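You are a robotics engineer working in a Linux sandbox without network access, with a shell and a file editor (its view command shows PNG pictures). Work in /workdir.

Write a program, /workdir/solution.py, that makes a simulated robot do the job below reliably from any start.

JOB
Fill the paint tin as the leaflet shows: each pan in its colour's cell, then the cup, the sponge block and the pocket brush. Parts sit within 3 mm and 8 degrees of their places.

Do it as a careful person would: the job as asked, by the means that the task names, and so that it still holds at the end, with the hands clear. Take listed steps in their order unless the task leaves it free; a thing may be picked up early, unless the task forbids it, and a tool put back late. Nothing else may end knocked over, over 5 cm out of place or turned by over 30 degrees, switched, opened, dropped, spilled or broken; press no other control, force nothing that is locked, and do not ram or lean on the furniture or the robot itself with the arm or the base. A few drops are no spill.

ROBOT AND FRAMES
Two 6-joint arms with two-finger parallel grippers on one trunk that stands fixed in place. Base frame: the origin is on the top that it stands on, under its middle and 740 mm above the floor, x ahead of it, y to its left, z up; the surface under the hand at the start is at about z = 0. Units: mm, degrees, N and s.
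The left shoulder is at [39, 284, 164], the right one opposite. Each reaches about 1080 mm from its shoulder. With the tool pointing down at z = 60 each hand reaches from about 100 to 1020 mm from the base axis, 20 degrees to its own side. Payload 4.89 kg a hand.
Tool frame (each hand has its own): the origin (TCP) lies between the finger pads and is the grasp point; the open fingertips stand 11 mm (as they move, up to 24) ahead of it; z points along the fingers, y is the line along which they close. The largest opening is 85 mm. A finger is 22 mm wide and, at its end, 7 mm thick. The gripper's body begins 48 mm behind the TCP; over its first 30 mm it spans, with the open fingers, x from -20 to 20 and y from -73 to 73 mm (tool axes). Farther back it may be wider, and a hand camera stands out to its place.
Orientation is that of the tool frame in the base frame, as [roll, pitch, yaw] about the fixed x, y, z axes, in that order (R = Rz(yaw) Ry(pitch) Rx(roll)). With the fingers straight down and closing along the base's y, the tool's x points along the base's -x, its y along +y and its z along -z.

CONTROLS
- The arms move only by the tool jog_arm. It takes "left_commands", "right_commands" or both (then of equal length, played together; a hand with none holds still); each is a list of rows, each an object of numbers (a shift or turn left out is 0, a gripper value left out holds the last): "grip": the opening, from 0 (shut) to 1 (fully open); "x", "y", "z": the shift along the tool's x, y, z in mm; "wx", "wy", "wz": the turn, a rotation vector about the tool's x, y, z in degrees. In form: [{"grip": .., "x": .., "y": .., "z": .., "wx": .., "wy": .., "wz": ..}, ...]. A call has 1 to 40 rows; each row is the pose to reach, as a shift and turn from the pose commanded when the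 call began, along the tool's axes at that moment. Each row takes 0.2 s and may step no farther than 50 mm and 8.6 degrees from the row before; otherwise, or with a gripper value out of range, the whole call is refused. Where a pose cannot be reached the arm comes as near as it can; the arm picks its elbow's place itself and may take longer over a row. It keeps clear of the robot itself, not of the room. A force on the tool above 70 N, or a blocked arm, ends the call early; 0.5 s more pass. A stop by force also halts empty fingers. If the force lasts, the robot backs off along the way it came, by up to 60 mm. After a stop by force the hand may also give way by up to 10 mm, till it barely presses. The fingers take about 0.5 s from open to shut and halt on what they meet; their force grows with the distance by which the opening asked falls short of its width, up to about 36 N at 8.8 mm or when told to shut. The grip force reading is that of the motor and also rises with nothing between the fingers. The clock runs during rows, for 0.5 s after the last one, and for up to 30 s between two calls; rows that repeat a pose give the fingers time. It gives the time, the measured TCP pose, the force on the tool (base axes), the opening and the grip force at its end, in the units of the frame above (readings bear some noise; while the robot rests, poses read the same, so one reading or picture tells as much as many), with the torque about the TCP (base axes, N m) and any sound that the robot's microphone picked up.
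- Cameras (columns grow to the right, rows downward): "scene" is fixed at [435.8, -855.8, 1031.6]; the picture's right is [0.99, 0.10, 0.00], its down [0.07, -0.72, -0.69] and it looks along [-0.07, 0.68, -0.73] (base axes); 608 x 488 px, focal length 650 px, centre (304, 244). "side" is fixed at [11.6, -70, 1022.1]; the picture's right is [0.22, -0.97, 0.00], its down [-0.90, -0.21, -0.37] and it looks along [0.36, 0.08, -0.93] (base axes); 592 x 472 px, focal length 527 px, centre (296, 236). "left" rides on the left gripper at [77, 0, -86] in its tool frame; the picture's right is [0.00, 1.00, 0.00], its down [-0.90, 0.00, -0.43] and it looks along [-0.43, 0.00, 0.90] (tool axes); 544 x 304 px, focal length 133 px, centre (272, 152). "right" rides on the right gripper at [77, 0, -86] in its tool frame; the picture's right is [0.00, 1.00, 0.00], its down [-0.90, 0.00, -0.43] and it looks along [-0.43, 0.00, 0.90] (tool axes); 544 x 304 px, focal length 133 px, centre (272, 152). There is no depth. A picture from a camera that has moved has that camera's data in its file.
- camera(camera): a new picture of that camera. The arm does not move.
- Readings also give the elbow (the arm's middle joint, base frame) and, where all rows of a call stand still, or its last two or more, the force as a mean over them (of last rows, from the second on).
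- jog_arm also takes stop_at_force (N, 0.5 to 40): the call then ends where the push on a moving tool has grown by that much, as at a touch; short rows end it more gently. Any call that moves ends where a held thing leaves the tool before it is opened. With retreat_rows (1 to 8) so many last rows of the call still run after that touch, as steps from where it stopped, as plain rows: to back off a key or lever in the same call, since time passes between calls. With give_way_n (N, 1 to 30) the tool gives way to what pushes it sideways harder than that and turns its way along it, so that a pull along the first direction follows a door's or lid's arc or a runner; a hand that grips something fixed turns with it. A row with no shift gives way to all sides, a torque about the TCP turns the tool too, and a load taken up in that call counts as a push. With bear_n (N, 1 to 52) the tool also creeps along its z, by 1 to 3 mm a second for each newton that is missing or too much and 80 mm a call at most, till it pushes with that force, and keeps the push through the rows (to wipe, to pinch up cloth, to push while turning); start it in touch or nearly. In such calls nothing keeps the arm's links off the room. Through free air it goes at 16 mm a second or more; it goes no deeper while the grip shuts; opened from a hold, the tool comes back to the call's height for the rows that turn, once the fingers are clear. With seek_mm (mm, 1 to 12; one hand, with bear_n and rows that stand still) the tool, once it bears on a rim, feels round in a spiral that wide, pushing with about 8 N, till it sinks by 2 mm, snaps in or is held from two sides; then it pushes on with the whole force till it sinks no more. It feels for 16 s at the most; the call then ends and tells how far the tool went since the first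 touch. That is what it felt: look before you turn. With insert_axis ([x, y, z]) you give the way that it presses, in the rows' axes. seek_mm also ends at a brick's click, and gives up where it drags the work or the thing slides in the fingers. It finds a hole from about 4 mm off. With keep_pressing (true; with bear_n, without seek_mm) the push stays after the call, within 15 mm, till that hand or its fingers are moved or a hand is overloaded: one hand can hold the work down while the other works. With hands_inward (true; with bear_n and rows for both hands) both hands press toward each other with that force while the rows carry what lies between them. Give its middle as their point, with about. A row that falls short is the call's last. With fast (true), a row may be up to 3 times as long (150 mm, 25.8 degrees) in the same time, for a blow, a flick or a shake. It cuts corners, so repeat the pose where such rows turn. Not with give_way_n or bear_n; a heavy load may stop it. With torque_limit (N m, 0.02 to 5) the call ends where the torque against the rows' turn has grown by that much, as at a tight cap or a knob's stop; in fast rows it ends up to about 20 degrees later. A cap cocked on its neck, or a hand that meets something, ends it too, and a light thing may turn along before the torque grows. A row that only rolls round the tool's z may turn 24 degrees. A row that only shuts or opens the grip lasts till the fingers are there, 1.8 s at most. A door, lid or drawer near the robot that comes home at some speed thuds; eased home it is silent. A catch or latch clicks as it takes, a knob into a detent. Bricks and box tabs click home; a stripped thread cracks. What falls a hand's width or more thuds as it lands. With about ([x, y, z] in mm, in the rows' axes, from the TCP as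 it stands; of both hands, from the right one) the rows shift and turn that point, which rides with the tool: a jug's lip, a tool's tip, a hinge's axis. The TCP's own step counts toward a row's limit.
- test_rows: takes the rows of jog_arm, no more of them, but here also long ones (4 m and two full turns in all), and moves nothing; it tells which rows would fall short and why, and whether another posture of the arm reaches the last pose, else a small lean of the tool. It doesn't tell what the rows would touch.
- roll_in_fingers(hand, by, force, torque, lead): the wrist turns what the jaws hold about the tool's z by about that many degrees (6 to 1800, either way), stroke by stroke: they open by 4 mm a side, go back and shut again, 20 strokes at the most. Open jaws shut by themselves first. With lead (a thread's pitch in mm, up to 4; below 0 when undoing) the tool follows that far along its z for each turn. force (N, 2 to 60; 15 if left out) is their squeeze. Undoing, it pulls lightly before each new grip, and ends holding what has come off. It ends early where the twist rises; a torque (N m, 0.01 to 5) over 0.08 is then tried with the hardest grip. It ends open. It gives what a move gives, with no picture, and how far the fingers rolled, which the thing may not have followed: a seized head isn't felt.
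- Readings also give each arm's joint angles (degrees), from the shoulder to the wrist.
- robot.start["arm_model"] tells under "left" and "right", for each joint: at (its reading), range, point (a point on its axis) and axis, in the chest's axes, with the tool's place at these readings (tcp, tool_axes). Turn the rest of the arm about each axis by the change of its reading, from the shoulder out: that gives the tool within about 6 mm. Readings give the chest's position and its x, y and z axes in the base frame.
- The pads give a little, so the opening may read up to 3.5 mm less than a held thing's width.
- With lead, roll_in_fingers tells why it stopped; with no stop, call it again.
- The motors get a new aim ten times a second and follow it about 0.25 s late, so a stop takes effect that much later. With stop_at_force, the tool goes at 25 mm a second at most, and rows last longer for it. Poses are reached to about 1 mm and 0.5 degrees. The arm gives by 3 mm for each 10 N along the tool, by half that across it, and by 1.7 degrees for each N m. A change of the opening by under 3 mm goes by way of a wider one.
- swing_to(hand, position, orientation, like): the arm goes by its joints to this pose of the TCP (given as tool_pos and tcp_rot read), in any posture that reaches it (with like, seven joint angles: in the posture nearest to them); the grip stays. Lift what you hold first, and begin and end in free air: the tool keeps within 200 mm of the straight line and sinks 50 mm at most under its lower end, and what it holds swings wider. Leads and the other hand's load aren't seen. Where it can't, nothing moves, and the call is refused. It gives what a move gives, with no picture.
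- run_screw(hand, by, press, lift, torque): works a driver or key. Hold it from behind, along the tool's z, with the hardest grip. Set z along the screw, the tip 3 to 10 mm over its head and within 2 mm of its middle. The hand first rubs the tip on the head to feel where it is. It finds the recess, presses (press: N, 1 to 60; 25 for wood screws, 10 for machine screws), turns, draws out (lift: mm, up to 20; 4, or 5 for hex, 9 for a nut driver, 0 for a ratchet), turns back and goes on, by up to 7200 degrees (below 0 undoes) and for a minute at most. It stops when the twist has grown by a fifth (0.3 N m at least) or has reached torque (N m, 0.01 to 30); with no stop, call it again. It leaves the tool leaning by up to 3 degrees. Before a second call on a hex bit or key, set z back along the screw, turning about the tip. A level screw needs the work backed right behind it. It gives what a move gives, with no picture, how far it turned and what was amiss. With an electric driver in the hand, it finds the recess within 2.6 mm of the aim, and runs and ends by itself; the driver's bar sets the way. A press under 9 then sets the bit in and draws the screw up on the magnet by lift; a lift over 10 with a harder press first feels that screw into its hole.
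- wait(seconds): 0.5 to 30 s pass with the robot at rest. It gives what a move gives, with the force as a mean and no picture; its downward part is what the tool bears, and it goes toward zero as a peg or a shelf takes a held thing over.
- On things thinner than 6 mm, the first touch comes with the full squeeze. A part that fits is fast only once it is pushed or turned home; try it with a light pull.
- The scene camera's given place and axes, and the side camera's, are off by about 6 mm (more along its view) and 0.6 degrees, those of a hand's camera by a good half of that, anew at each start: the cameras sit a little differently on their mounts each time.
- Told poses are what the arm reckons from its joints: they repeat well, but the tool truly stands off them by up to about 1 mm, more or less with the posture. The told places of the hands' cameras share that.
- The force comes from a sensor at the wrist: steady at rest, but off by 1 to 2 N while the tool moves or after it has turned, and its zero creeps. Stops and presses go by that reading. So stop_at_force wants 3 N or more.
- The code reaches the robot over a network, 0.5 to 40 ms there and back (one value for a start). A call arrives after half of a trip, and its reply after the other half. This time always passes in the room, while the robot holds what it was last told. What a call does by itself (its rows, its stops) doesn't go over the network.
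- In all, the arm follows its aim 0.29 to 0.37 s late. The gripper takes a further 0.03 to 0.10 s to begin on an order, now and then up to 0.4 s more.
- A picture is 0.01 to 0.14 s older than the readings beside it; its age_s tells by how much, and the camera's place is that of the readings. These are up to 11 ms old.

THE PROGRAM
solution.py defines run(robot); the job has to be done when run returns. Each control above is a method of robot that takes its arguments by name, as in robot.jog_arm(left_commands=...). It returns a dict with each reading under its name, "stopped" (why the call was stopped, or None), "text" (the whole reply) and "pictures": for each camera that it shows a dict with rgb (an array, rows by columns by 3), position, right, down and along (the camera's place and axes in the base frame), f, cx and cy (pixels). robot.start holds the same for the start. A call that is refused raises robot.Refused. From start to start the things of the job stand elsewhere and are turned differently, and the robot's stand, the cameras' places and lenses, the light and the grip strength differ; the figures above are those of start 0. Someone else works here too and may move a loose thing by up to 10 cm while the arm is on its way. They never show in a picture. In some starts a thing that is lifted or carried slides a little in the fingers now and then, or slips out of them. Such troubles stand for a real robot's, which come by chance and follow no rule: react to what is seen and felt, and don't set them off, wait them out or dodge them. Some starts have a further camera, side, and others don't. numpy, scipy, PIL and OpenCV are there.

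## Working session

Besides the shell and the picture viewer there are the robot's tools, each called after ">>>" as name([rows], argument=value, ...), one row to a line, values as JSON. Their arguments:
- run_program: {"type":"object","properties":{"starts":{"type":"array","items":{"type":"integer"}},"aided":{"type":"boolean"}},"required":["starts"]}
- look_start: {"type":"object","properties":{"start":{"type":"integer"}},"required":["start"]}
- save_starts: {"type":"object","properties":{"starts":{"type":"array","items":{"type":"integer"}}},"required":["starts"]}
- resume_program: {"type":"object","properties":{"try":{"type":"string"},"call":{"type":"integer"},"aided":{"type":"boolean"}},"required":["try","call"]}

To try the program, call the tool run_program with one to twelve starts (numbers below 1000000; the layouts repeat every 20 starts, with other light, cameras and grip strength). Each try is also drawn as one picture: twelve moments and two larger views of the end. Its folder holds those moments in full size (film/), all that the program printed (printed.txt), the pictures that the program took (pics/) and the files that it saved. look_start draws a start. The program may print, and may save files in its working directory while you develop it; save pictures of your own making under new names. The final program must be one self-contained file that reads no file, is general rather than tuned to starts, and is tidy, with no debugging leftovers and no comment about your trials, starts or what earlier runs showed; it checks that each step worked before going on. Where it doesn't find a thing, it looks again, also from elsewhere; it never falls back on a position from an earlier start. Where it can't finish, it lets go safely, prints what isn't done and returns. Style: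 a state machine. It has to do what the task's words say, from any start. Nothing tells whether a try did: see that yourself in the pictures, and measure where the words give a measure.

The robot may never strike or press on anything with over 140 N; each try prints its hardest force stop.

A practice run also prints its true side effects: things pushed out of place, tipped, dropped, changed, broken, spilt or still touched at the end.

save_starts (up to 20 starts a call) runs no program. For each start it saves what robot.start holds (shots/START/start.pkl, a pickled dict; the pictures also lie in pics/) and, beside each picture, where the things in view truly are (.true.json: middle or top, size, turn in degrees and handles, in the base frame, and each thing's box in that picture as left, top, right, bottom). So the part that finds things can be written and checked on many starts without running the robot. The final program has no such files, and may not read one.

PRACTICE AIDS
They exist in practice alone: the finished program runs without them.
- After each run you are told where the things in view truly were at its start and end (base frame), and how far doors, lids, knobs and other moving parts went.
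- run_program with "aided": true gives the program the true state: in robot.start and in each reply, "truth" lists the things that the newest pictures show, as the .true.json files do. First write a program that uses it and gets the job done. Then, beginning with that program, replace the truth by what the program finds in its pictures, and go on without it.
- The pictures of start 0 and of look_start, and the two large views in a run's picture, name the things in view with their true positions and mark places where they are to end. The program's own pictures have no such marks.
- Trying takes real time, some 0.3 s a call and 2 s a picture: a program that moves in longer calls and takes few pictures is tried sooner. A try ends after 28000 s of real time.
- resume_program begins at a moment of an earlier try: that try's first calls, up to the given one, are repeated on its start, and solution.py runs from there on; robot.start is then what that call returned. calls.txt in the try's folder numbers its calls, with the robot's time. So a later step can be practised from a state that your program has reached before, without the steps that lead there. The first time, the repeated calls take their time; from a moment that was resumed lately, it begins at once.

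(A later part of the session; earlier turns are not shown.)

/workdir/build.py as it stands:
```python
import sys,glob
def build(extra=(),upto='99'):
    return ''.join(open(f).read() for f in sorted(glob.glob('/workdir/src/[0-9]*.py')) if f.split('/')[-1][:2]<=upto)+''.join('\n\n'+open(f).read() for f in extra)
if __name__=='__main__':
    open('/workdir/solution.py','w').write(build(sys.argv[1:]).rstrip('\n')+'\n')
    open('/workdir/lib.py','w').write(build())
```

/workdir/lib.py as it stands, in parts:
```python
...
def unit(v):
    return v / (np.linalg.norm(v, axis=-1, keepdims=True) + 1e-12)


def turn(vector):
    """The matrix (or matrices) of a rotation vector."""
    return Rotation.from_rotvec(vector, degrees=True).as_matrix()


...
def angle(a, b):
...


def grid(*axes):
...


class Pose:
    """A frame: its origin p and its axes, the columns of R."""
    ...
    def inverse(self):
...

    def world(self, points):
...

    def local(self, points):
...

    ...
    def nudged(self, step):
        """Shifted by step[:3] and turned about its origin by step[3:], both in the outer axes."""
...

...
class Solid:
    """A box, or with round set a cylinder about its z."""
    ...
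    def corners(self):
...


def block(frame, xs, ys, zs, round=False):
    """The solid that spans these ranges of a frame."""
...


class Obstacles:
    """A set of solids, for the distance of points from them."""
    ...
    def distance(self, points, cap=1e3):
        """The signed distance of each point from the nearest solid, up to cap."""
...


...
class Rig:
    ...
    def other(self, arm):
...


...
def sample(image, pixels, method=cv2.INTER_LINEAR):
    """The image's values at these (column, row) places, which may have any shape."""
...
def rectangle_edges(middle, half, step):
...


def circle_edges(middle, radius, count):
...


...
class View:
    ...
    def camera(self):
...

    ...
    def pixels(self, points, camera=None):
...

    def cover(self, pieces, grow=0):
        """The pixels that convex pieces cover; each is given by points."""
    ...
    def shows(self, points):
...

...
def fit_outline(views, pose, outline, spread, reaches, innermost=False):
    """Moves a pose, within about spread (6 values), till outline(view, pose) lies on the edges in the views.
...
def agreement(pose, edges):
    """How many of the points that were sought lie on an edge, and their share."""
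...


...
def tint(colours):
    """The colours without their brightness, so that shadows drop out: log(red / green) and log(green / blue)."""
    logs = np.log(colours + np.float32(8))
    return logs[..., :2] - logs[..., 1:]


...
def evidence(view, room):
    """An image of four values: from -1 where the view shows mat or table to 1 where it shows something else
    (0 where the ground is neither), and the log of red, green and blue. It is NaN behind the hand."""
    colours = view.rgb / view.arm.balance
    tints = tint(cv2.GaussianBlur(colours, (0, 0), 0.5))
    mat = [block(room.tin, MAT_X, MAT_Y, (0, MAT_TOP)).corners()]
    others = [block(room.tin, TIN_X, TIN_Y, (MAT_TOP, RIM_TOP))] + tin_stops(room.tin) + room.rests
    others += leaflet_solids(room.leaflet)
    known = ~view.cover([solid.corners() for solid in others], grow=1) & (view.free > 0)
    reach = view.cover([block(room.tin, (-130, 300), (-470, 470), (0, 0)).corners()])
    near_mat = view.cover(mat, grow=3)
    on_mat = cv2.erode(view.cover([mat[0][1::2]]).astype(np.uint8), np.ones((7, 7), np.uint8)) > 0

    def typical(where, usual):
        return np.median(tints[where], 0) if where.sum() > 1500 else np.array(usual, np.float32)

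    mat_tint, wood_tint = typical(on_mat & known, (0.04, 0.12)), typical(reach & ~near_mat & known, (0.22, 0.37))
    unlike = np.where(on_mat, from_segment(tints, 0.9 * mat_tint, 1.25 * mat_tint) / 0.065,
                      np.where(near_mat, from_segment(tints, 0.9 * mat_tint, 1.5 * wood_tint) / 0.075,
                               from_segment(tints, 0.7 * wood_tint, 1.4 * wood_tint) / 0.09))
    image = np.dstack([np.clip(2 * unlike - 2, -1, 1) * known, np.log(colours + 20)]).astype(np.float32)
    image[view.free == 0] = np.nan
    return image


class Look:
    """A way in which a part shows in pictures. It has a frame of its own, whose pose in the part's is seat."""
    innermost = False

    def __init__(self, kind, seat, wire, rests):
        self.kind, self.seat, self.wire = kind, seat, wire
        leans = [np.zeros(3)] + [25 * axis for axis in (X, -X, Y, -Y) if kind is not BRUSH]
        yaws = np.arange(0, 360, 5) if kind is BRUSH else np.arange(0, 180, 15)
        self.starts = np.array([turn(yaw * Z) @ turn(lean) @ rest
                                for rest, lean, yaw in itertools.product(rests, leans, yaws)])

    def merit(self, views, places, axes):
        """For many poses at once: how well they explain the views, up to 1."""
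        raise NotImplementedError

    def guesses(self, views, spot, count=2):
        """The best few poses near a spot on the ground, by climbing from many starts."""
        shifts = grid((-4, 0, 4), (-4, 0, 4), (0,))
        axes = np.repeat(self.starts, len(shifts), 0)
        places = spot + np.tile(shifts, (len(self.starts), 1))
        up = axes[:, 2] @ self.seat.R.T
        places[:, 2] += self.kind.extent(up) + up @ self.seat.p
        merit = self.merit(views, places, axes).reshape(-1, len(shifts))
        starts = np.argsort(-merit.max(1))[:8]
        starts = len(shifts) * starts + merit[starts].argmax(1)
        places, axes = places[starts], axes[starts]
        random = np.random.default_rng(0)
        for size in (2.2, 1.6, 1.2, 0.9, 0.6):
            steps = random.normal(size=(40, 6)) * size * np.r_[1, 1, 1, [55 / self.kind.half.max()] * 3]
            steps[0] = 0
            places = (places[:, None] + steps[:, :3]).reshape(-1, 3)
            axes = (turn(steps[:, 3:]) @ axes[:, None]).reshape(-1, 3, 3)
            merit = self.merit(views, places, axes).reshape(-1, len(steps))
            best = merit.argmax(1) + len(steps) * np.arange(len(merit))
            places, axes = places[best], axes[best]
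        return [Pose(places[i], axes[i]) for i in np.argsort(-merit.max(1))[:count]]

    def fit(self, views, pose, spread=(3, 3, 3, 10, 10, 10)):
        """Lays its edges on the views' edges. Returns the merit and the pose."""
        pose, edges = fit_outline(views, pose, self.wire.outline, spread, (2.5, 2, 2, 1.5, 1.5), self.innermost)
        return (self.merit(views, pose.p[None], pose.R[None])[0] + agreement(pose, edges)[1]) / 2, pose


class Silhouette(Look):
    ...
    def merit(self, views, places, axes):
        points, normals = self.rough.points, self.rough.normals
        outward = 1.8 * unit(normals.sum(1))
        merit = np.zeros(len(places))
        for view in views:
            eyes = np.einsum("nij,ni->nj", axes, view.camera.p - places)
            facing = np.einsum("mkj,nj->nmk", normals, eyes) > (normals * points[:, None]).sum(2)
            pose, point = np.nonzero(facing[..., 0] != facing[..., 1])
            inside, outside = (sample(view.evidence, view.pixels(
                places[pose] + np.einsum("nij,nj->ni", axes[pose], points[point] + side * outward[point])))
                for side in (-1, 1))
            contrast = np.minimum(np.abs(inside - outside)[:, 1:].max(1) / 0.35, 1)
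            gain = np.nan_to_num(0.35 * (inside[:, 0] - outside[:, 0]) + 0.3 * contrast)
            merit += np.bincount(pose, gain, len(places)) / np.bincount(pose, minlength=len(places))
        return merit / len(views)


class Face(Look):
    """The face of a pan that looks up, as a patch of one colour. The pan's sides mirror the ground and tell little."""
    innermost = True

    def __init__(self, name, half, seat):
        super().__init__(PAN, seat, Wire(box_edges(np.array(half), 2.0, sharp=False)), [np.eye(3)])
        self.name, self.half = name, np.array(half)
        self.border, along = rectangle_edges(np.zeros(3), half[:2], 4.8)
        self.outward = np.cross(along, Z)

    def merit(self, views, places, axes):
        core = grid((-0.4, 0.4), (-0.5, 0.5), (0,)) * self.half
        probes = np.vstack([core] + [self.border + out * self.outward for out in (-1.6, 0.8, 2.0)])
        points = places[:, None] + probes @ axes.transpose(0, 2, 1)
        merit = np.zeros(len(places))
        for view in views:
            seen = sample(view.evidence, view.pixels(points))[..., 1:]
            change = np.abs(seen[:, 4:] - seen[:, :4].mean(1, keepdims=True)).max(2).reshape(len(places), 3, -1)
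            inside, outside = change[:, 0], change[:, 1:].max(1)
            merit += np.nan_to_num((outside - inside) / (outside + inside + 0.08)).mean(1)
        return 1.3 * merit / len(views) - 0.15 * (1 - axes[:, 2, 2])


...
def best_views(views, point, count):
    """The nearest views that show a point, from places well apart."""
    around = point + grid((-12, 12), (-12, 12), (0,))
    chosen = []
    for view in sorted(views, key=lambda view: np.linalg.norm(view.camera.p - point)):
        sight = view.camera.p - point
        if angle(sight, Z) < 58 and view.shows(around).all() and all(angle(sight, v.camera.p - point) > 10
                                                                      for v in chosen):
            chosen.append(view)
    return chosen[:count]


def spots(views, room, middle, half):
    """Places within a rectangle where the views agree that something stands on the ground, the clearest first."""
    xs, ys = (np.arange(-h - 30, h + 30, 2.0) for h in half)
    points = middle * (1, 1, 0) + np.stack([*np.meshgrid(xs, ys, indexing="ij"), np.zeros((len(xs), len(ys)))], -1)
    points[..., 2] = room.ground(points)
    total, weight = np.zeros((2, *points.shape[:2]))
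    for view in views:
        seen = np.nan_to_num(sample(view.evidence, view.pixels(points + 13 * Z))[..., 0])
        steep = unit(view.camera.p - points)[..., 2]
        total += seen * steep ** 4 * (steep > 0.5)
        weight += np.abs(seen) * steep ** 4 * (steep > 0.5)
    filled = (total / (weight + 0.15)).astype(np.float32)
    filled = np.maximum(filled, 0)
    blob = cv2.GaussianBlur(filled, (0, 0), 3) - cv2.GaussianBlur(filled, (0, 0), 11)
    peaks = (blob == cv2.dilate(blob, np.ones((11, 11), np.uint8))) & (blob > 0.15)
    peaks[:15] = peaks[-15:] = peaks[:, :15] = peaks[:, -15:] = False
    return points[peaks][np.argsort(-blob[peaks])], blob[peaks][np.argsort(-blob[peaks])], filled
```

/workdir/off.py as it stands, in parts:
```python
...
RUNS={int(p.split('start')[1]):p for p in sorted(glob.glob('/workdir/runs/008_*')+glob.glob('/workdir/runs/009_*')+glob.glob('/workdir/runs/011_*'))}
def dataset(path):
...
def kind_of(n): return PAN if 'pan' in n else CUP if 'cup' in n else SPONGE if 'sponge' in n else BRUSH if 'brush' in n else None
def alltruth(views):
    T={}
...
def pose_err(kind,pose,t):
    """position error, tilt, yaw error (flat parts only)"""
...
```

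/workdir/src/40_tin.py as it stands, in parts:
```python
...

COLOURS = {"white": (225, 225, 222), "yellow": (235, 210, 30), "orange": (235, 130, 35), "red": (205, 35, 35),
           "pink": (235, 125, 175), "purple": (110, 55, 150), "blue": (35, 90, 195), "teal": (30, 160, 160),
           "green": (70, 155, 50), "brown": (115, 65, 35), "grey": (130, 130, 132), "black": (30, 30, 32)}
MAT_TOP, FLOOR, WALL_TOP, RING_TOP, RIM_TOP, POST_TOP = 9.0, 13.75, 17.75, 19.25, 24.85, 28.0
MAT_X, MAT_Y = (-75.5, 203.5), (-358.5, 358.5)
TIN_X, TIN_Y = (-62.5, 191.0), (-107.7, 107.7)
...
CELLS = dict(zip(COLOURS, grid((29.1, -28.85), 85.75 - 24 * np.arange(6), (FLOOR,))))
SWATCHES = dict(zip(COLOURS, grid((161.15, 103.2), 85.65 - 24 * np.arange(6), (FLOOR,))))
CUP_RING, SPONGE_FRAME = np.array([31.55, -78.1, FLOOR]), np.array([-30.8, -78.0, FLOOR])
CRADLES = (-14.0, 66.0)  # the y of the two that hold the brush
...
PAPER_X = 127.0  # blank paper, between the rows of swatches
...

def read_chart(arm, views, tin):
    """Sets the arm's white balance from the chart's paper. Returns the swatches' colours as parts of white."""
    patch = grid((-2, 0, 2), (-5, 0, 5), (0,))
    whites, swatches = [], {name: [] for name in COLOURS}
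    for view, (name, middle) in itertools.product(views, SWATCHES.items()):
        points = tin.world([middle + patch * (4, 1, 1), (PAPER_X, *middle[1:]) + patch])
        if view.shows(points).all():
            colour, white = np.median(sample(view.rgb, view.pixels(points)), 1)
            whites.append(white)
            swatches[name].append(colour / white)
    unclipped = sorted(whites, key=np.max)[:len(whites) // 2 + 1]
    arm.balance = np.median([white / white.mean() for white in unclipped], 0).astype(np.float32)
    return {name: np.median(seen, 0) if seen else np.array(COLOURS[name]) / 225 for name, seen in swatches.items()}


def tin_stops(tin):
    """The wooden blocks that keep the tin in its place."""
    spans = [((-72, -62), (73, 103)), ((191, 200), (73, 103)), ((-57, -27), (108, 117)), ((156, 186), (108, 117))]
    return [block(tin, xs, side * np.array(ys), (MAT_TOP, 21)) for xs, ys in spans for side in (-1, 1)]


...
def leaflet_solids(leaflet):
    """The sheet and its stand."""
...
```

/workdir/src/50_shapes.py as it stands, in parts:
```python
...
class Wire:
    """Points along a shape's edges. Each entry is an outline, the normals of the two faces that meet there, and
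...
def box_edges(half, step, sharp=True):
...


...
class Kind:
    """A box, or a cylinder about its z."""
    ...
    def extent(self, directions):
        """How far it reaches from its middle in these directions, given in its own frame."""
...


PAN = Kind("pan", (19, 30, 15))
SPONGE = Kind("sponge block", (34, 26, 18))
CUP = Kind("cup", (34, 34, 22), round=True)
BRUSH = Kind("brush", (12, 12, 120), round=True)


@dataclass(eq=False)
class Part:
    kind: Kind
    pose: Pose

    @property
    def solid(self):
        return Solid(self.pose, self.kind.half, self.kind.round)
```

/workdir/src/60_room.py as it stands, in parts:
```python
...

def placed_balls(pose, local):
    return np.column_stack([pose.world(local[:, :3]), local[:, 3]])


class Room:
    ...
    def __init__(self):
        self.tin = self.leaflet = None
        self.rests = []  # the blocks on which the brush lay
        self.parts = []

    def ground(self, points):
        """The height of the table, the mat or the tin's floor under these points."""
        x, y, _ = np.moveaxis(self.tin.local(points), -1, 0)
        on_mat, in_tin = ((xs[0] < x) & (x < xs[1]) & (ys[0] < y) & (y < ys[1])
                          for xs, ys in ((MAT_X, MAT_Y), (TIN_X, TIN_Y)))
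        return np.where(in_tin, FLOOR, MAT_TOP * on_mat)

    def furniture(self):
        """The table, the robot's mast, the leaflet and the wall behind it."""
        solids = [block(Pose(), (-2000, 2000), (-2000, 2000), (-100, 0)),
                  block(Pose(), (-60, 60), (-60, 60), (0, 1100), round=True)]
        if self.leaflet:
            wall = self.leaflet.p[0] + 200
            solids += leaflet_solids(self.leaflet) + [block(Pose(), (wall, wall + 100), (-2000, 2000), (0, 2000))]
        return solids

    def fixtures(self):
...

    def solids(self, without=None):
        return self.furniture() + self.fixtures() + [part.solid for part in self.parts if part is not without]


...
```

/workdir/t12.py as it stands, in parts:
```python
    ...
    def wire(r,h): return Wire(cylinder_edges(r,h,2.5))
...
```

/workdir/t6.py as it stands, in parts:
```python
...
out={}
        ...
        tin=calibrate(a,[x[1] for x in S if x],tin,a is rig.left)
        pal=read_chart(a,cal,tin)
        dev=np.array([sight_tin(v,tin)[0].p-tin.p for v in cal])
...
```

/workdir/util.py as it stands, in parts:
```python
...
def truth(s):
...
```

```bash
cd /workdir && python3 - <<'E'
p='src/40_tin.py'; s=open(p).read()
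a=s.index('COLOURS = {'); b=s.index('MAT_TOP, FLOOR')
s=s[:a]+'''COLOURS = {"white": (222, 222, 226), "yellow": (215, 192, 47), "orange": (210, 116, 48), "red": (195, 50, 47),
           "pink": (220, 115, 179), "purple": (102, 62, 143), "blue": (52, 101, 192), "teal": (45, 154, 169),
           "green": (74, 146, 60), "brown": (122, 80, 56), "grey": (137, 141, 149), "black": (56, 55, 57)}
'''+s[b:]
a=s.index('def read_chart'); b=s.index('def tin_stops')
s=s[:a]+'''def white_balance(views, tin):
    """The colour of white in these views, from the chart's blank paper."""
    patches = [tin.world((PAPER_X, *middle[1:]) + grid((-2, 0, 2), (-5, 0, 5), (0,))) for middle in SWATCHES.values()]
    whites = [np.median(sample(view.rgb, view.pixels(patch)), 0)
              for view in views for patch in patches[:6] if view.shows(patch).all()]
    unclipped = sorted(whites, key=np.max)[:len(whites) // 2 + 1]
    return np.median([white / white.mean() for white in unclipped], 0).astype(np.float32)


'''+s[b:]
open(p,'w').write(s)

p='src/50_shapes.py'; s=open(p).read()
a=s.index('PAN = Kind(')
s=s[:a]+'''PAN = Kind("pan", (19, 30, 15))
SPONGE = Kind("sponge block", (34, 26, 18))
CUP = Kind("cup", (34, 34, 22), round=True)
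BRUSH = Kind("brush", (11.5, 11.5, 120), round=True)

# The parts' places in the tin, in the leaflet's order. Of each step's three pans the middle one goes first: a cradle
# stands at its end, so the fingers need the room at its sides.
PLACES = {name: Pose(CELLS[name] + PAN.half * Z, turn(90 * Z))
          for name in np.reshape(list(CELLS), (4, 3))[:, [1, 0, 2]].ravel().tolist()}
PLACES[CUP.name] = Pose(CUP_RING + CUP.half * Z)
PLACES[SPONGE.name] = Pose(SPONGE_FRAME + SPONGE.half * Z, turn(90 * Z))
PLACES[BRUSH.name] = Pose((0, np.mean(CRADLES), POST_TOP), turn(-90 * Z) @ turn(90 * Y))


@dataclass(eq=False)
class Part:
    look: "Look"
    pose: Pose
    colour: np.ndarray
    merit: float
    flat: bool = False  # lies level on the ground

    @property
    def kind(self):
        return self.look.kind

    @property
    def solid(self):
        return Solid(self.pose, self.kind.half, self.kind.round)

    @property
    def tilt(self):
        return angle(self.pose.R[:, 2], Z)
'''
open(p,'w').write(s)

p='src/60_room.py'; s=open(p).read()
s=s.replace("""        self.parts = []

""","""        self.loose = []  # the parts that aren't in their places yet
        self.placed = {}  # those that are, by name

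    def in_tin(self, points, margin=0):
        return within(self.tin.local(points), TIN_X, TIN_Y, margin)

""",1)
a=s.index("        x, y, _ = np.moveaxis"); b=s.index("    def furniture")
s=s[:a]+"        return np.where(self.in_tin(points), FLOOR, MAT_TOP * within(self.tin.local(points), MAT_X, MAT_Y))\n\n"+s[b:]
s=s.replace("""        return self.furniture() + self.fixtures() + [part.solid for part in self.parts if part is not without]""",
"""        parts = self.loose + list(self.placed.values())
        return self.furniture() + self.fixtures() + [part.solid for part in parts if part is not without]""")
s=s.replace("def placed_balls","""def within(points, xs, ys, margin=0):
    return (np.abs(points[..., :2] - (np.mean(xs), np.mean(ys))) < (np.ptp(xs) / 2 + margin,
                                                                     np.ptp(ys) / 2 + margin)).all(-1)


def placed_balls""")
open(p,'w').write(s)
E
cat > src/65_find.py <<'E'
# ---------------------------------------------------------------------------------------------------------------------
# Finding the parts
# ---------------------------------------------------------------------------------------------------------------------

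GROUND_LEVEL = 175.0  # colours are given as they look beside a mat or table of this brightness
LEAST_MERIT = 0.5


def tint(colours):
    """The colours without their brightness, so that shadows drop out: log(red / green) and log(green / blue)."""
    logs = np.log(np.asarray(colours, np.float32) + 8)
    return logs[..., :2] - logs[..., 1:]


def from_segment(points, a, b):
    share = np.clip((points - a) @ (b - a) / ((b - a) @ (b - a) + 1e-9), 0, 1)
    return np.linalg.norm(points - a - share[..., None] * (b - a), axis=-1)


def unlike(colour, paint):
    """How far a colour is from a paint, which gloss may have paled."""
    return np.hypot(from_segment(tint(colour), 0.7 * tint(paint), 1.2 * tint(paint)),
                    0.5 * np.log((max(colour) + 20) / (max(paint) + 20)))


def evidence(view, room):
    """An image of four values: from -1 where the view shows mat or table to 1 where it shows something else
    (0 where the ground is neither), and the log of red, green and blue. It is NaN behind the hand."""
    colours = view.rgb / view.arm.balance
    tints = tint(cv2.GaussianBlur(colours, (0, 0), 0.5))
    mat = [block(room.tin, MAT_X, MAT_Y, (0, MAT_TOP)).corners()]
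    others = [block(room.tin, TIN_X, TIN_Y, (MAT_TOP, RIM_TOP))] + tin_stops(room.tin) + room.rests
    others += leaflet_solids(room.leaflet)
    known = ~view.cover([solid.corners() for solid in others], grow=1) & (view.free > 0)
    reach = view.cover([block(room.tin, (-130, 300), (-470, 470), (0, 0)).corners()])
    near_mat = view.cover(mat, grow=3)
    on_mat = cv2.erode(view.cover([mat[0][1::2]]).astype(np.uint8), np.ones((7, 7), np.uint8)) > 0

    def typical(where, usual):
        return np.median(tints[where], 0) if where.sum() > 1500 else np.array(usual, np.float32)

    mat_tint, wood_tint = typical(on_mat & known, (0.04, 0.12)), typical(reach & ~near_mat & known, (0.22, 0.37))
    odd = np.where(on_mat, from_segment(tints, 0.9 * mat_tint, 1.25 * mat_tint) / 0.065,
                   np.where(near_mat, from_segment(tints, 0.9 * mat_tint, 1.5 * wood_tint) / 0.075,
                            from_segment(tints, 0.7 * wood_tint, 1.4 * wood_tint) / 0.09))
    image = np.dstack([np.clip(2 * odd - 2, -1, 1) * known, np.log(colours + 20)]).astype(np.float32)
    image[view.free == 0] = np.nan
    return image


class Look:
    """A way in which a part shows in pictures. It has a frame of its own, whose pose in the part's is seat.
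    Its colour, which is one of paints, is read at the points of patch."""
    innermost = False

    def __init__(self, kind, seat, wire, rests, paints, patch):
        self.kind, self.seat, self.wire, self.paints, self.patch = kind, seat, wire, paints, patch
        leans = [np.zeros(3)] + [25 * axis for axis in (X, -X, Y, -Y) if kind is not BRUSH]
        yaws = np.arange(0, 360, 8) if kind is BRUSH else np.arange(0, 180, 15)
        self.starts = np.array([turn(yaw * Z) @ turn(lean) @ rest
                                for rest, lean, yaw in itertools.product(rests, leans, yaws)])

    def merit(self, views, places, axes):
        """For many poses at once: how well they explain the views, up to 1."""
        raise NotImplementedError

    def guesses(self, views, spot, count=2):
        """The best few poses near a spot on the ground, by climbing from many starts."""
        shifts = grid((-4, 0, 4), (-4, 0, 4), (0, 7) if self.kind is BRUSH else (0,))
        axes = np.repeat(self.starts, len(shifts), 0)
        places = spot + np.tile(shifts, (len(self.starts), 1))
        up = axes[:, 2] @ self.seat.R.T
        places[:, 2] += self.kind.extent(up) + up @ self.seat.p
        merit = self.merit(views, places, axes).reshape(-1, len(shifts))
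        starts = np.argsort(-merit.max(1))[:8]
        starts = len(shifts) * starts + merit[starts].argmax(1)
        places, axes = places[starts], axes[starts]
        random = np.random.default_rng(0)
        for size in (2.2, 1.6, 1.2, 0.9, 0.6):
            steps = random.normal(size=(40, 6)) * size * np.r_[1, 1, 1, [55 / self.kind.half.max()] * 3]
            steps[0] = 0
            places = (places[:, None] + steps[:, :3]).reshape(-1, 3)
            axes = (turn(steps[:, 3:]) @ axes[:, None]).reshape(-1, 3, 3)
            merit = self.merit(views, places, axes).reshape(-1, len(steps))
            best = merit.argmax(1) + len(steps) * np.arange(len(merit))
            places, axes = places[best], axes[best]
        return [Pose(places[i], axes[i]) for i in np.argsort(-merit.max(1))[:count]]

    def fit(self, views, pose, spread=(3, 3, 3, 10, 10, 10)):
        """Lays its edges on the views' edges. Returns the merit and the pose."""
        pose, edges = fit_outline(views, pose, self.wire.outline, spread, (2.5, 2, 2, 1.5, 1.5), self.innermost)
        return (self.merit(views, pose.p[None], pose.R[None])[0] + agreement(pose, edges)[1]) / 2, pose

    def colour(self, views, room, pose):
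        """The tint that the least glossy view shows, with the brightness taken against the ground round it."""
        ring = circle_edges(pose.p, 38, 24)[0]
        ring[:, 2] = room.ground(ring)
        colours = np.array([np.median(view.colours(pose.world(self.patch)), 0) for view in views]) + 1
        grounds = [np.percentile(view.colours(ring).max(1) / np.where(room.in_tin(ring), 1.2, 1), 65) for view in views]
        purest = colours[colours.min(1).argmin()]
        return purest / purest.max() * GROUND_LEVEL * np.median(colours.max(1) / grounds)


class Silhouette(Look):
    """A body of this shape that differs from the ground all over."""

    def __init__(self, kind, shape, seat, rests, paint, patch, markings=()):
        super().__init__(kind, seat, Wire(shape.edges(2.5) + [(outline, Z, Z, True) for outline in markings]),
                         rests, [paint], patch)
        self.rough = Wire(shape.edges(7.4))

    def gain(self, inside, outside):
        contrast = np.minimum(np.abs(inside - outside)[:, 1:].max(1) / 0.35, 1)
        return 0.35 * (inside[:, 0] - outside[:, 0]) + 0.3 * contrast

    def merit(self, views, places, axes):
        points, normals = self.rough.points, self.rough.normals
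        outward = 1.8 * unit(normals.sum(1))
        merit = np.zeros(len(places))
        for view in views:
            eyes = np.einsum("nij,ni->nj", axes, view.camera.p - places)
            facing = np.einsum("mkj,nj->nmk", normals, eyes) > (normals * points[:, None]).sum(2)
            pose, point = np.nonzero(facing[..., 0] != facing[..., 1])
            inside, outside = (sample(view.evidence, view.pixels(
                places[pose] + np.einsum("nij,nj->ni", axes[pose], points[point] + side * outward[point])))
                for side in (-1, 1))
            gain = np.nan_to_num(self.gain(inside, outside))
            merit += np.bincount(pose, gain, len(places)) / np.bincount(pose, minlength=len(places))
        return merit / len(views)


class Handle(Silhouette):
    """The brush's red half. The other half mirrors the ground, and only tells the two ends apart."""

    def gain(self, inside, outside):
        return np.clip((inside - outside) @ np.array([0, 1, -1, 0]) / 0.6, -1, 1)

    def merit(self, views, places, axes):
        metal = places[:, None] + grid((-3, 0, 3), (-3, 0, 3), (-38, -48, -58, -82)) @ axes.transpose(0, 2, 1)
        there = np.mean([np.nan_to_num(sample(view.evidence, view.pixels(metal))[..., 0]) for view in views], (0, 2))
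        return 0.9 * super().merit(views, places, axes) + 0.15 * (there + 1)


class Face(Look):
    """The face of a pan that looks up, as a patch of one colour. The pan's sides mirror the ground and tell little."""
    innermost = True

    def __init__(self, half, seat, paints=(COLOURS["white"],)):
        super().__init__(PAN, seat, Wire(box_edges(np.array(half), 2.0, sharp=False)), [np.eye(3)], paints,
                         grid((-0.45, 0, 0.45), (-0.55, 0, 0.55), (0,)) * half)
        self.border, along = rectangle_edges(np.zeros(3), half[:2], 4.8)
        self.outward = np.cross(along, Z)

    def merit(self, views, places, axes):
        probes = np.vstack([self.patch[[0, 2, 6, 8]]] + [self.border + out * self.outward for out in (-1.6, 0.8, 2.0)])
        points = places[:, None] + probes @ axes.transpose(0, 2, 1)
        merit = np.zeros(len(places))
        for view in views:
            seen = sample(view.evidence, view.pixels(points))[..., 1:]
            change = np.abs(seen[:, 4:] - seen[:, :4].mean(1, keepdims=True)).max(2).reshape(len(places), 3, -1)
            inside, outside = change[:, 0], change[:, 1:].max(1)
            merit += np.nan_to_num((outside - inside) / (outside + inside + 0.08)).mean(1)
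        return 1.3 * merit / len(views) - 0.15 * (1 - axes[:, 2, 2])


PAINT = Face((8.2, 13.65, 0.5), Pose(6.8 * Z), [paint for name, paint in COLOURS.items() if name != "white"])
BLANK = Face((9.3, 14.8, 0.05), Pose(7 * Z))  # the white pan's top, or any pan's bottom
SIDE = Face((7, 15, 0.05), Pose((9.5, 0, -0.5), turn(90 * Y)))
END = Face((9.5, 7, 0.05), Pose((0, 15, -0.5), turn(-90 * X)))
SPONGE_LOOK = Silhouette(SPONGE, Kind("", (33.3, 25.2, 17)), Pose(), [np.eye(3), turn(90 * X), turn(90 * Y)],
                         (200, 171, 86), grid((-4, 4), (-4, 4), (-3, 3)))
CUP_LOOK = Silhouette(CUP, CUP, Pose(), [np.eye(3), turn(90 * Y)], (139, 159, 174),
                      circle_edges(10.5 * Z, 15.5, 12)[0], [circle_edges(11 * Z, 14, 30)])
BRUSH_LOOK = Handle(BRUSH, Kind("", (10.8, 10.8, 59), round=True), Pose(30 * Z), [turn(90 * Y)], (155, 50, 50),
                    grid((0,), (0,), (-20, -10, 0, 10, 20)))
LOOKS = (PAINT, BLANK, SIDE, END, SPONGE_LOOK, CUP_LOOK, BRUSH_LOOK)


def best_views(views, point, count):
    """The nearest views that show a point, from places well apart."""
    around = point + grid((-12, 12), (-12, 12), (0,))
    chosen = []
    for view in sorted(views, key=lambda view: np.linalg.norm(view.camera.p - point)):
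        sight = view.camera.p - point
        apart = all(angle(sight, other.camera.p - point) > 10 for other in chosen)
        if apart and angle(sight, Z) < 58 and view.shows(around).all():
            chosen.append(view)
    return chosen[:count]


def spots(views, room, middle, half):
    """Places within a rectangle where the views agree that something stands on the ground, the clearest first."""
    xs, ys = (np.arange(-h - 30, h + 30, 2.0) for h in half)
    points = middle * (1, 1, 0) + np.stack([*np.meshgrid(xs, ys, indexing="ij"), np.zeros((len(xs), len(ys)))], -1)
    points[..., 2] = room.ground(points)
    total, weight = np.zeros((2, *points.shape[:2]))
    for view in views:
        seen = np.nan_to_num(sample(view.evidence, view.pixels(points + 13 * Z))[..., 0])
        steep = unit(view.camera.p - points)[..., 2]
        total += seen * steep ** 4 * (steep > 0.5)
        weight += np.abs(seen) * steep ** 4 * (steep > 0.5)
    filled = np.maximum(total / (weight + 0.15), 0).astype(np.float32)
    blob = cv2.GaussianBlur(filled, (0, 0), 3) - cv2.GaussianBlur(filled, (0, 0), 11)
    peaks = (blob == cv2.dilate(blob, np.ones((11, 11), np.uint8))) & (blob > 0.15)
    peaks[:15] = peaks[-15:] = peaks[:, :15] = peaks[:, -15:] = False
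    return points[peaks][np.argsort(-blob[peaks])]


def settle(part, views, room):
    """Fits a part's pose again. One that is nearly level is taken to be just so, and at the height of the ground."""
    look, kind = part.look, part.kind
    pose = look.fit(views, part.pose @ look.seat)[1] @ look.seat.inverse()
    if kind.round and angle(pose.R[:, 2], Z) > 3:
        across = unit(np.cross(Z, pose.R[:, 2]))
        pose = Pose(pose.p, np.column_stack([np.cross(across, pose.R[:, 2]), across, pose.R[:, 2]]))
    up = np.eye(3)[np.abs(pose.R[2]).argmax()] * np.sign(pose.R[2])
    lean = angle(pose.R @ up, Z)
    drop = pose.p[2] - room.ground(pose.p) - kind.extent(up)
    part.flat = bool(lean < (5 if kind is BRUSH else 12) and abs(drop) < 2.5)
    if part.flat or (kind is BRUSH and lean < 5):
        pose = pose.nudged(np.r_[-drop * part.flat * Z, lean * unit(np.cross(pose.R @ up, Z))])
        pose = look.fit(views, pose @ look.seat, (3, 3, 0.01 if part.flat else 2, 0.01, 0.01, 10))[1]
        pose = pose @ look.seat.inverse()
    part.pose = pose


def recognise(views, room, spot):
    """The part that best explains what the views show at a spot; None if none does."""
    parts = []
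    for look in LOOKS:
        merit, pose = max((look.fit(views, guess) for guess in look.guesses(views, spot)), key=lambda fit: fit[0])
        colour = look.colour(views, room, pose)
        merit -= 2 * max(min(unlike(colour, paint) for paint in look.paints) - 0.1, 0)
        parts.append(Part(look, pose @ look.seat.inverse(), colour, merit))
    part = max(parts, key=lambda part: part.merit)
    if part.merit < LEAST_MERIT:
        return None
    settle(part, views, room)
    return part


def brush_rests(brush):
    level = Pose(brush.pose.p * (1, 1, 0), brush.pose.R @ turn(-90 * Y))
    return [block(level, (x - 5, x + 5), (-16, 16), (0, brush.pose.p[2] + 3)) for x in (-40, 40)]


def find_parts(views, room, middle, half):
    """Makes the room's loose parts within a rectangle those that the views show there."""
    room.loose = [part for part in room.loose if (np.abs(part.pose.p - middle)[:2] > half).any()]
    found = []
    for spot in spots(views, room, middle, half):
        nearest = best_views(views, spot, 4)
        found += [recognise(nearest, room, spot)] if nearest else []
    for part in sorted(filter(None, found), key=lambda part: (part.kind is not BRUSH, -part.merit)):
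        taken = [other.solid for other in room.loose + list(room.placed.values())]
        taken += room.rests * (part.kind is not BRUSH)
        if not taken or Obstacles(taken).distance(part.pose.p[None])[0] > 4:
            room.loose.append(part)
            if part.kind is BRUSH and not (part.flat or room.rests or room.placed):
                room.rests = brush_rests(part)


def name_parts(room):
    """The loose parts by the names of their places. Pans are named all together, by their paint."""
    named = {part.kind.name: part for part in sorted(room.loose, key=lambda part: part.merit) if part.kind is not PAN}
    pans = [part for part in room.loose if part.kind is PAN and part.tilt < 50]
    names = [name for name in COLOURS if name not in room.placed]
    if pans and names:
        costs = np.array([[min(unlike(pan.colour, COLOURS[name]), 0.4) ** 2 - 0.01 * pan.merit for name in names]
                          for pan in pans])
        named.update({names[j]: pans[i] for i, j in zip(*linear_sum_assignment(costs)) if costs[i, j] < 0.22 ** 2})
    return named


E
sed -i 's/pal=read_chart(a,cal,tin)/a.balance=white_balance(cal,tin); pal=None/' t6.py
python3 build.py && python3 t6.py >/dev/null
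cat > t10.py <<'E'
from off import *
import sys
E=[];ims=[]
NAMES={PAINT:'paint',BLANK:'blank',SIDE:'side',END:'end',SPONGE_LOOK:'sponge',CUP_LOOK:'cup',BRUSH_LOOK:'brush'}
def expect(n,t):
    if 'pan' not in n: return {SPONGE:SPONGE_LOOK,CUP:CUP_LOOK,BRUSH:BRUSH_LOOK}[kind_of(n)]
    return SIDE if 55<t['tilt']<125 else BLANK if t['tilt']>125 or 'white' in n else PAINT
for s in RUNS:
    rig,room,views=dataset(s); T=alltruth(views); sv=[v for v in views if v.tag=='survey']; t0=time.time()
    for v in views: v.evidence=evidence(v,room)
    find_parts(sv,room,room.tin.world((95,0,0)),(230,520)); N={p:n for n,p in name_parts(room).items()}; out=[]; seen=set()
    for p in room.loose:
        n=min(T,key=lambda n:np.linalg.norm(p.pose.p-T[n]['centre'])); t=T[n]
        if np.linalg.norm(p.pose.p-t['centre'])>15: out.append(('false',NAMES[p.look],p.pose.p.round(),round(p.merit,2))); continue
        seen.add(n); d,dt,dy=pose_err(p.kind,p.pose,t)
        if p.look is not expect(n,t) or N.get(p,'') not in n or (p not in N and t['tilt']<50) or np.abs(d).max()>2.5 or abs(dt)>8 or p.merit<0.62: out.append((n[:8],NAMES[p.look],N.get(p),round(float(p.merit),2),d.round(1).tolist(),round(dt),t['tilt']))
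        E.append((0,*d,dt,dy,p.merit))
        cv=[v for v in views if n in v.tag and n in v.truth and v.truth[n]['centre']==t['centre']]
        if len(cv)>1:
            c=(p.pose@p.look.seat).p.copy(); c[2]=room.ground(c); q=recognise(cv,room,c)
            if q is None: out.append(('close none',n)); continue
            d,dt,dy=pose_err(q.kind,q.pose,t); E.append((1,*d,dt,dy,q.merit))
            if q.look is not expect(n,t) or np.abs(d).max()>2 or abs(dt)>5 or abs(dy)>4 or q.merit<0.62: out.append(('close',n[:8],NAMES[q.look],round(float(q.merit),2),d.round(1).tolist(),round(dt),round(dy),t['tilt']))
    print(s,round(time.time()-t0),'missing',set(T)-seen,out)
E=np.array(E)
for k in (0,1): print((E[:,0]==k).sum(),np.percentile(E[E[:,0]==k,1:],(0,5,50,95,100),axis=0).round(2))
E
python3 t10.py
```

```text
0 13 missing set() [('red pain', 'paint', 'red', 0.83, [2.4, -0.6, -5.8], 12, 0), ('yellow p', 'paint', 'yellow', 0.61, [1.0, 0.9, -0.5], 0, 0), ('black pa', 'paint', 'black', 0.55, [0.0, 0.6, 0.1], 0, 28)]
1 14 missing set() [('close', 'grey pai', 'paint', 0.8, [1.9, -0.2, 0.6], 7, -1, 0)]
10 13 missing set() [('black pa', 'paint', 'black', 0.87, [0.8, 0.4, -1.0], 12, 0), ('teal pai', 'paint', 'teal', 0.76, [2.7, -6.9, -12.1], -5, 27), ('close', 'teal pai', 'paint', 0.87, [0.4, -1.3, -1.0], -6, 1, 27), ('yellow p', 'paint', 'yellow', 0.58, [-0.0, -0.9, -0.5], 0, 0)]
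12 12 missing set() [('close', 'small wa', 'cup', 0.65, [1.0, 0.3, 4.5], 32, 0, 0), ('yellow p', 'paint', 'yellow', 0.61, [0.0, 2.5, -0.5], 0, 0)]
13 13 missing set() [('yellow p', 'paint', 'yellow', 0.72, [1.2, 3.2, 6.0], 24, 0)]
14 13 missing set() [('yellow p', 'paint', 'yellow', 0.6, [1.2, 0.0, -0.5], 0, 0)]
4 14 missing set() [('false', 'paint', array([472., 337.,   6.]), np.float64(0.52))]
5 13 missing set() [('close', 'white pa', 'side', 0.94, [-0.5, -2.4, 1.0], -12, 0, 90)]
7 13 missing set() [('purple p', 'side', None, 1.0, [-2.9, 0.2, -0.5], 0, 90), ('close', 'purple p', 'side', 1.02, [-2.1, 0.3, -0.5], 0, 0, 90)]
8 14 missing set() [('white pa', 'blank', None, 0.95, [-0.1, 0.3, -0.5], 0, 0), ('pink pai', 'blank', 'white', 0.93, [-0.1, 1.1, -0.5], 0, 180)]
150 [[ -2.88  -6.9  -12.11  -4.52  -6.7    0.55]
 [ -1.19  -0.91  -0.5   -0.47  -1.     0.65]
 [  0.05   0.15  -0.5    0.     0.     0.85]
 [  1.15   1.14   0.26   0.     0.89   0.99]
 [  2.66   3.18   5.95  24.3    3.94   1.05]]
79 [[ -2.11  -2.41  -1.75 -12.13  -2.32   0.65]
 [ -1.06  -1.33  -0.5   -4.11  -1.52   0.74]
 [ -0.01   0.21  -0.5    0.     0.     0.87]
 [  1.21   1.15   0.56   1.4    1.1    1.01]
 [  1.86   1.71   4.49  32.03   1.93   1.05]]
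```

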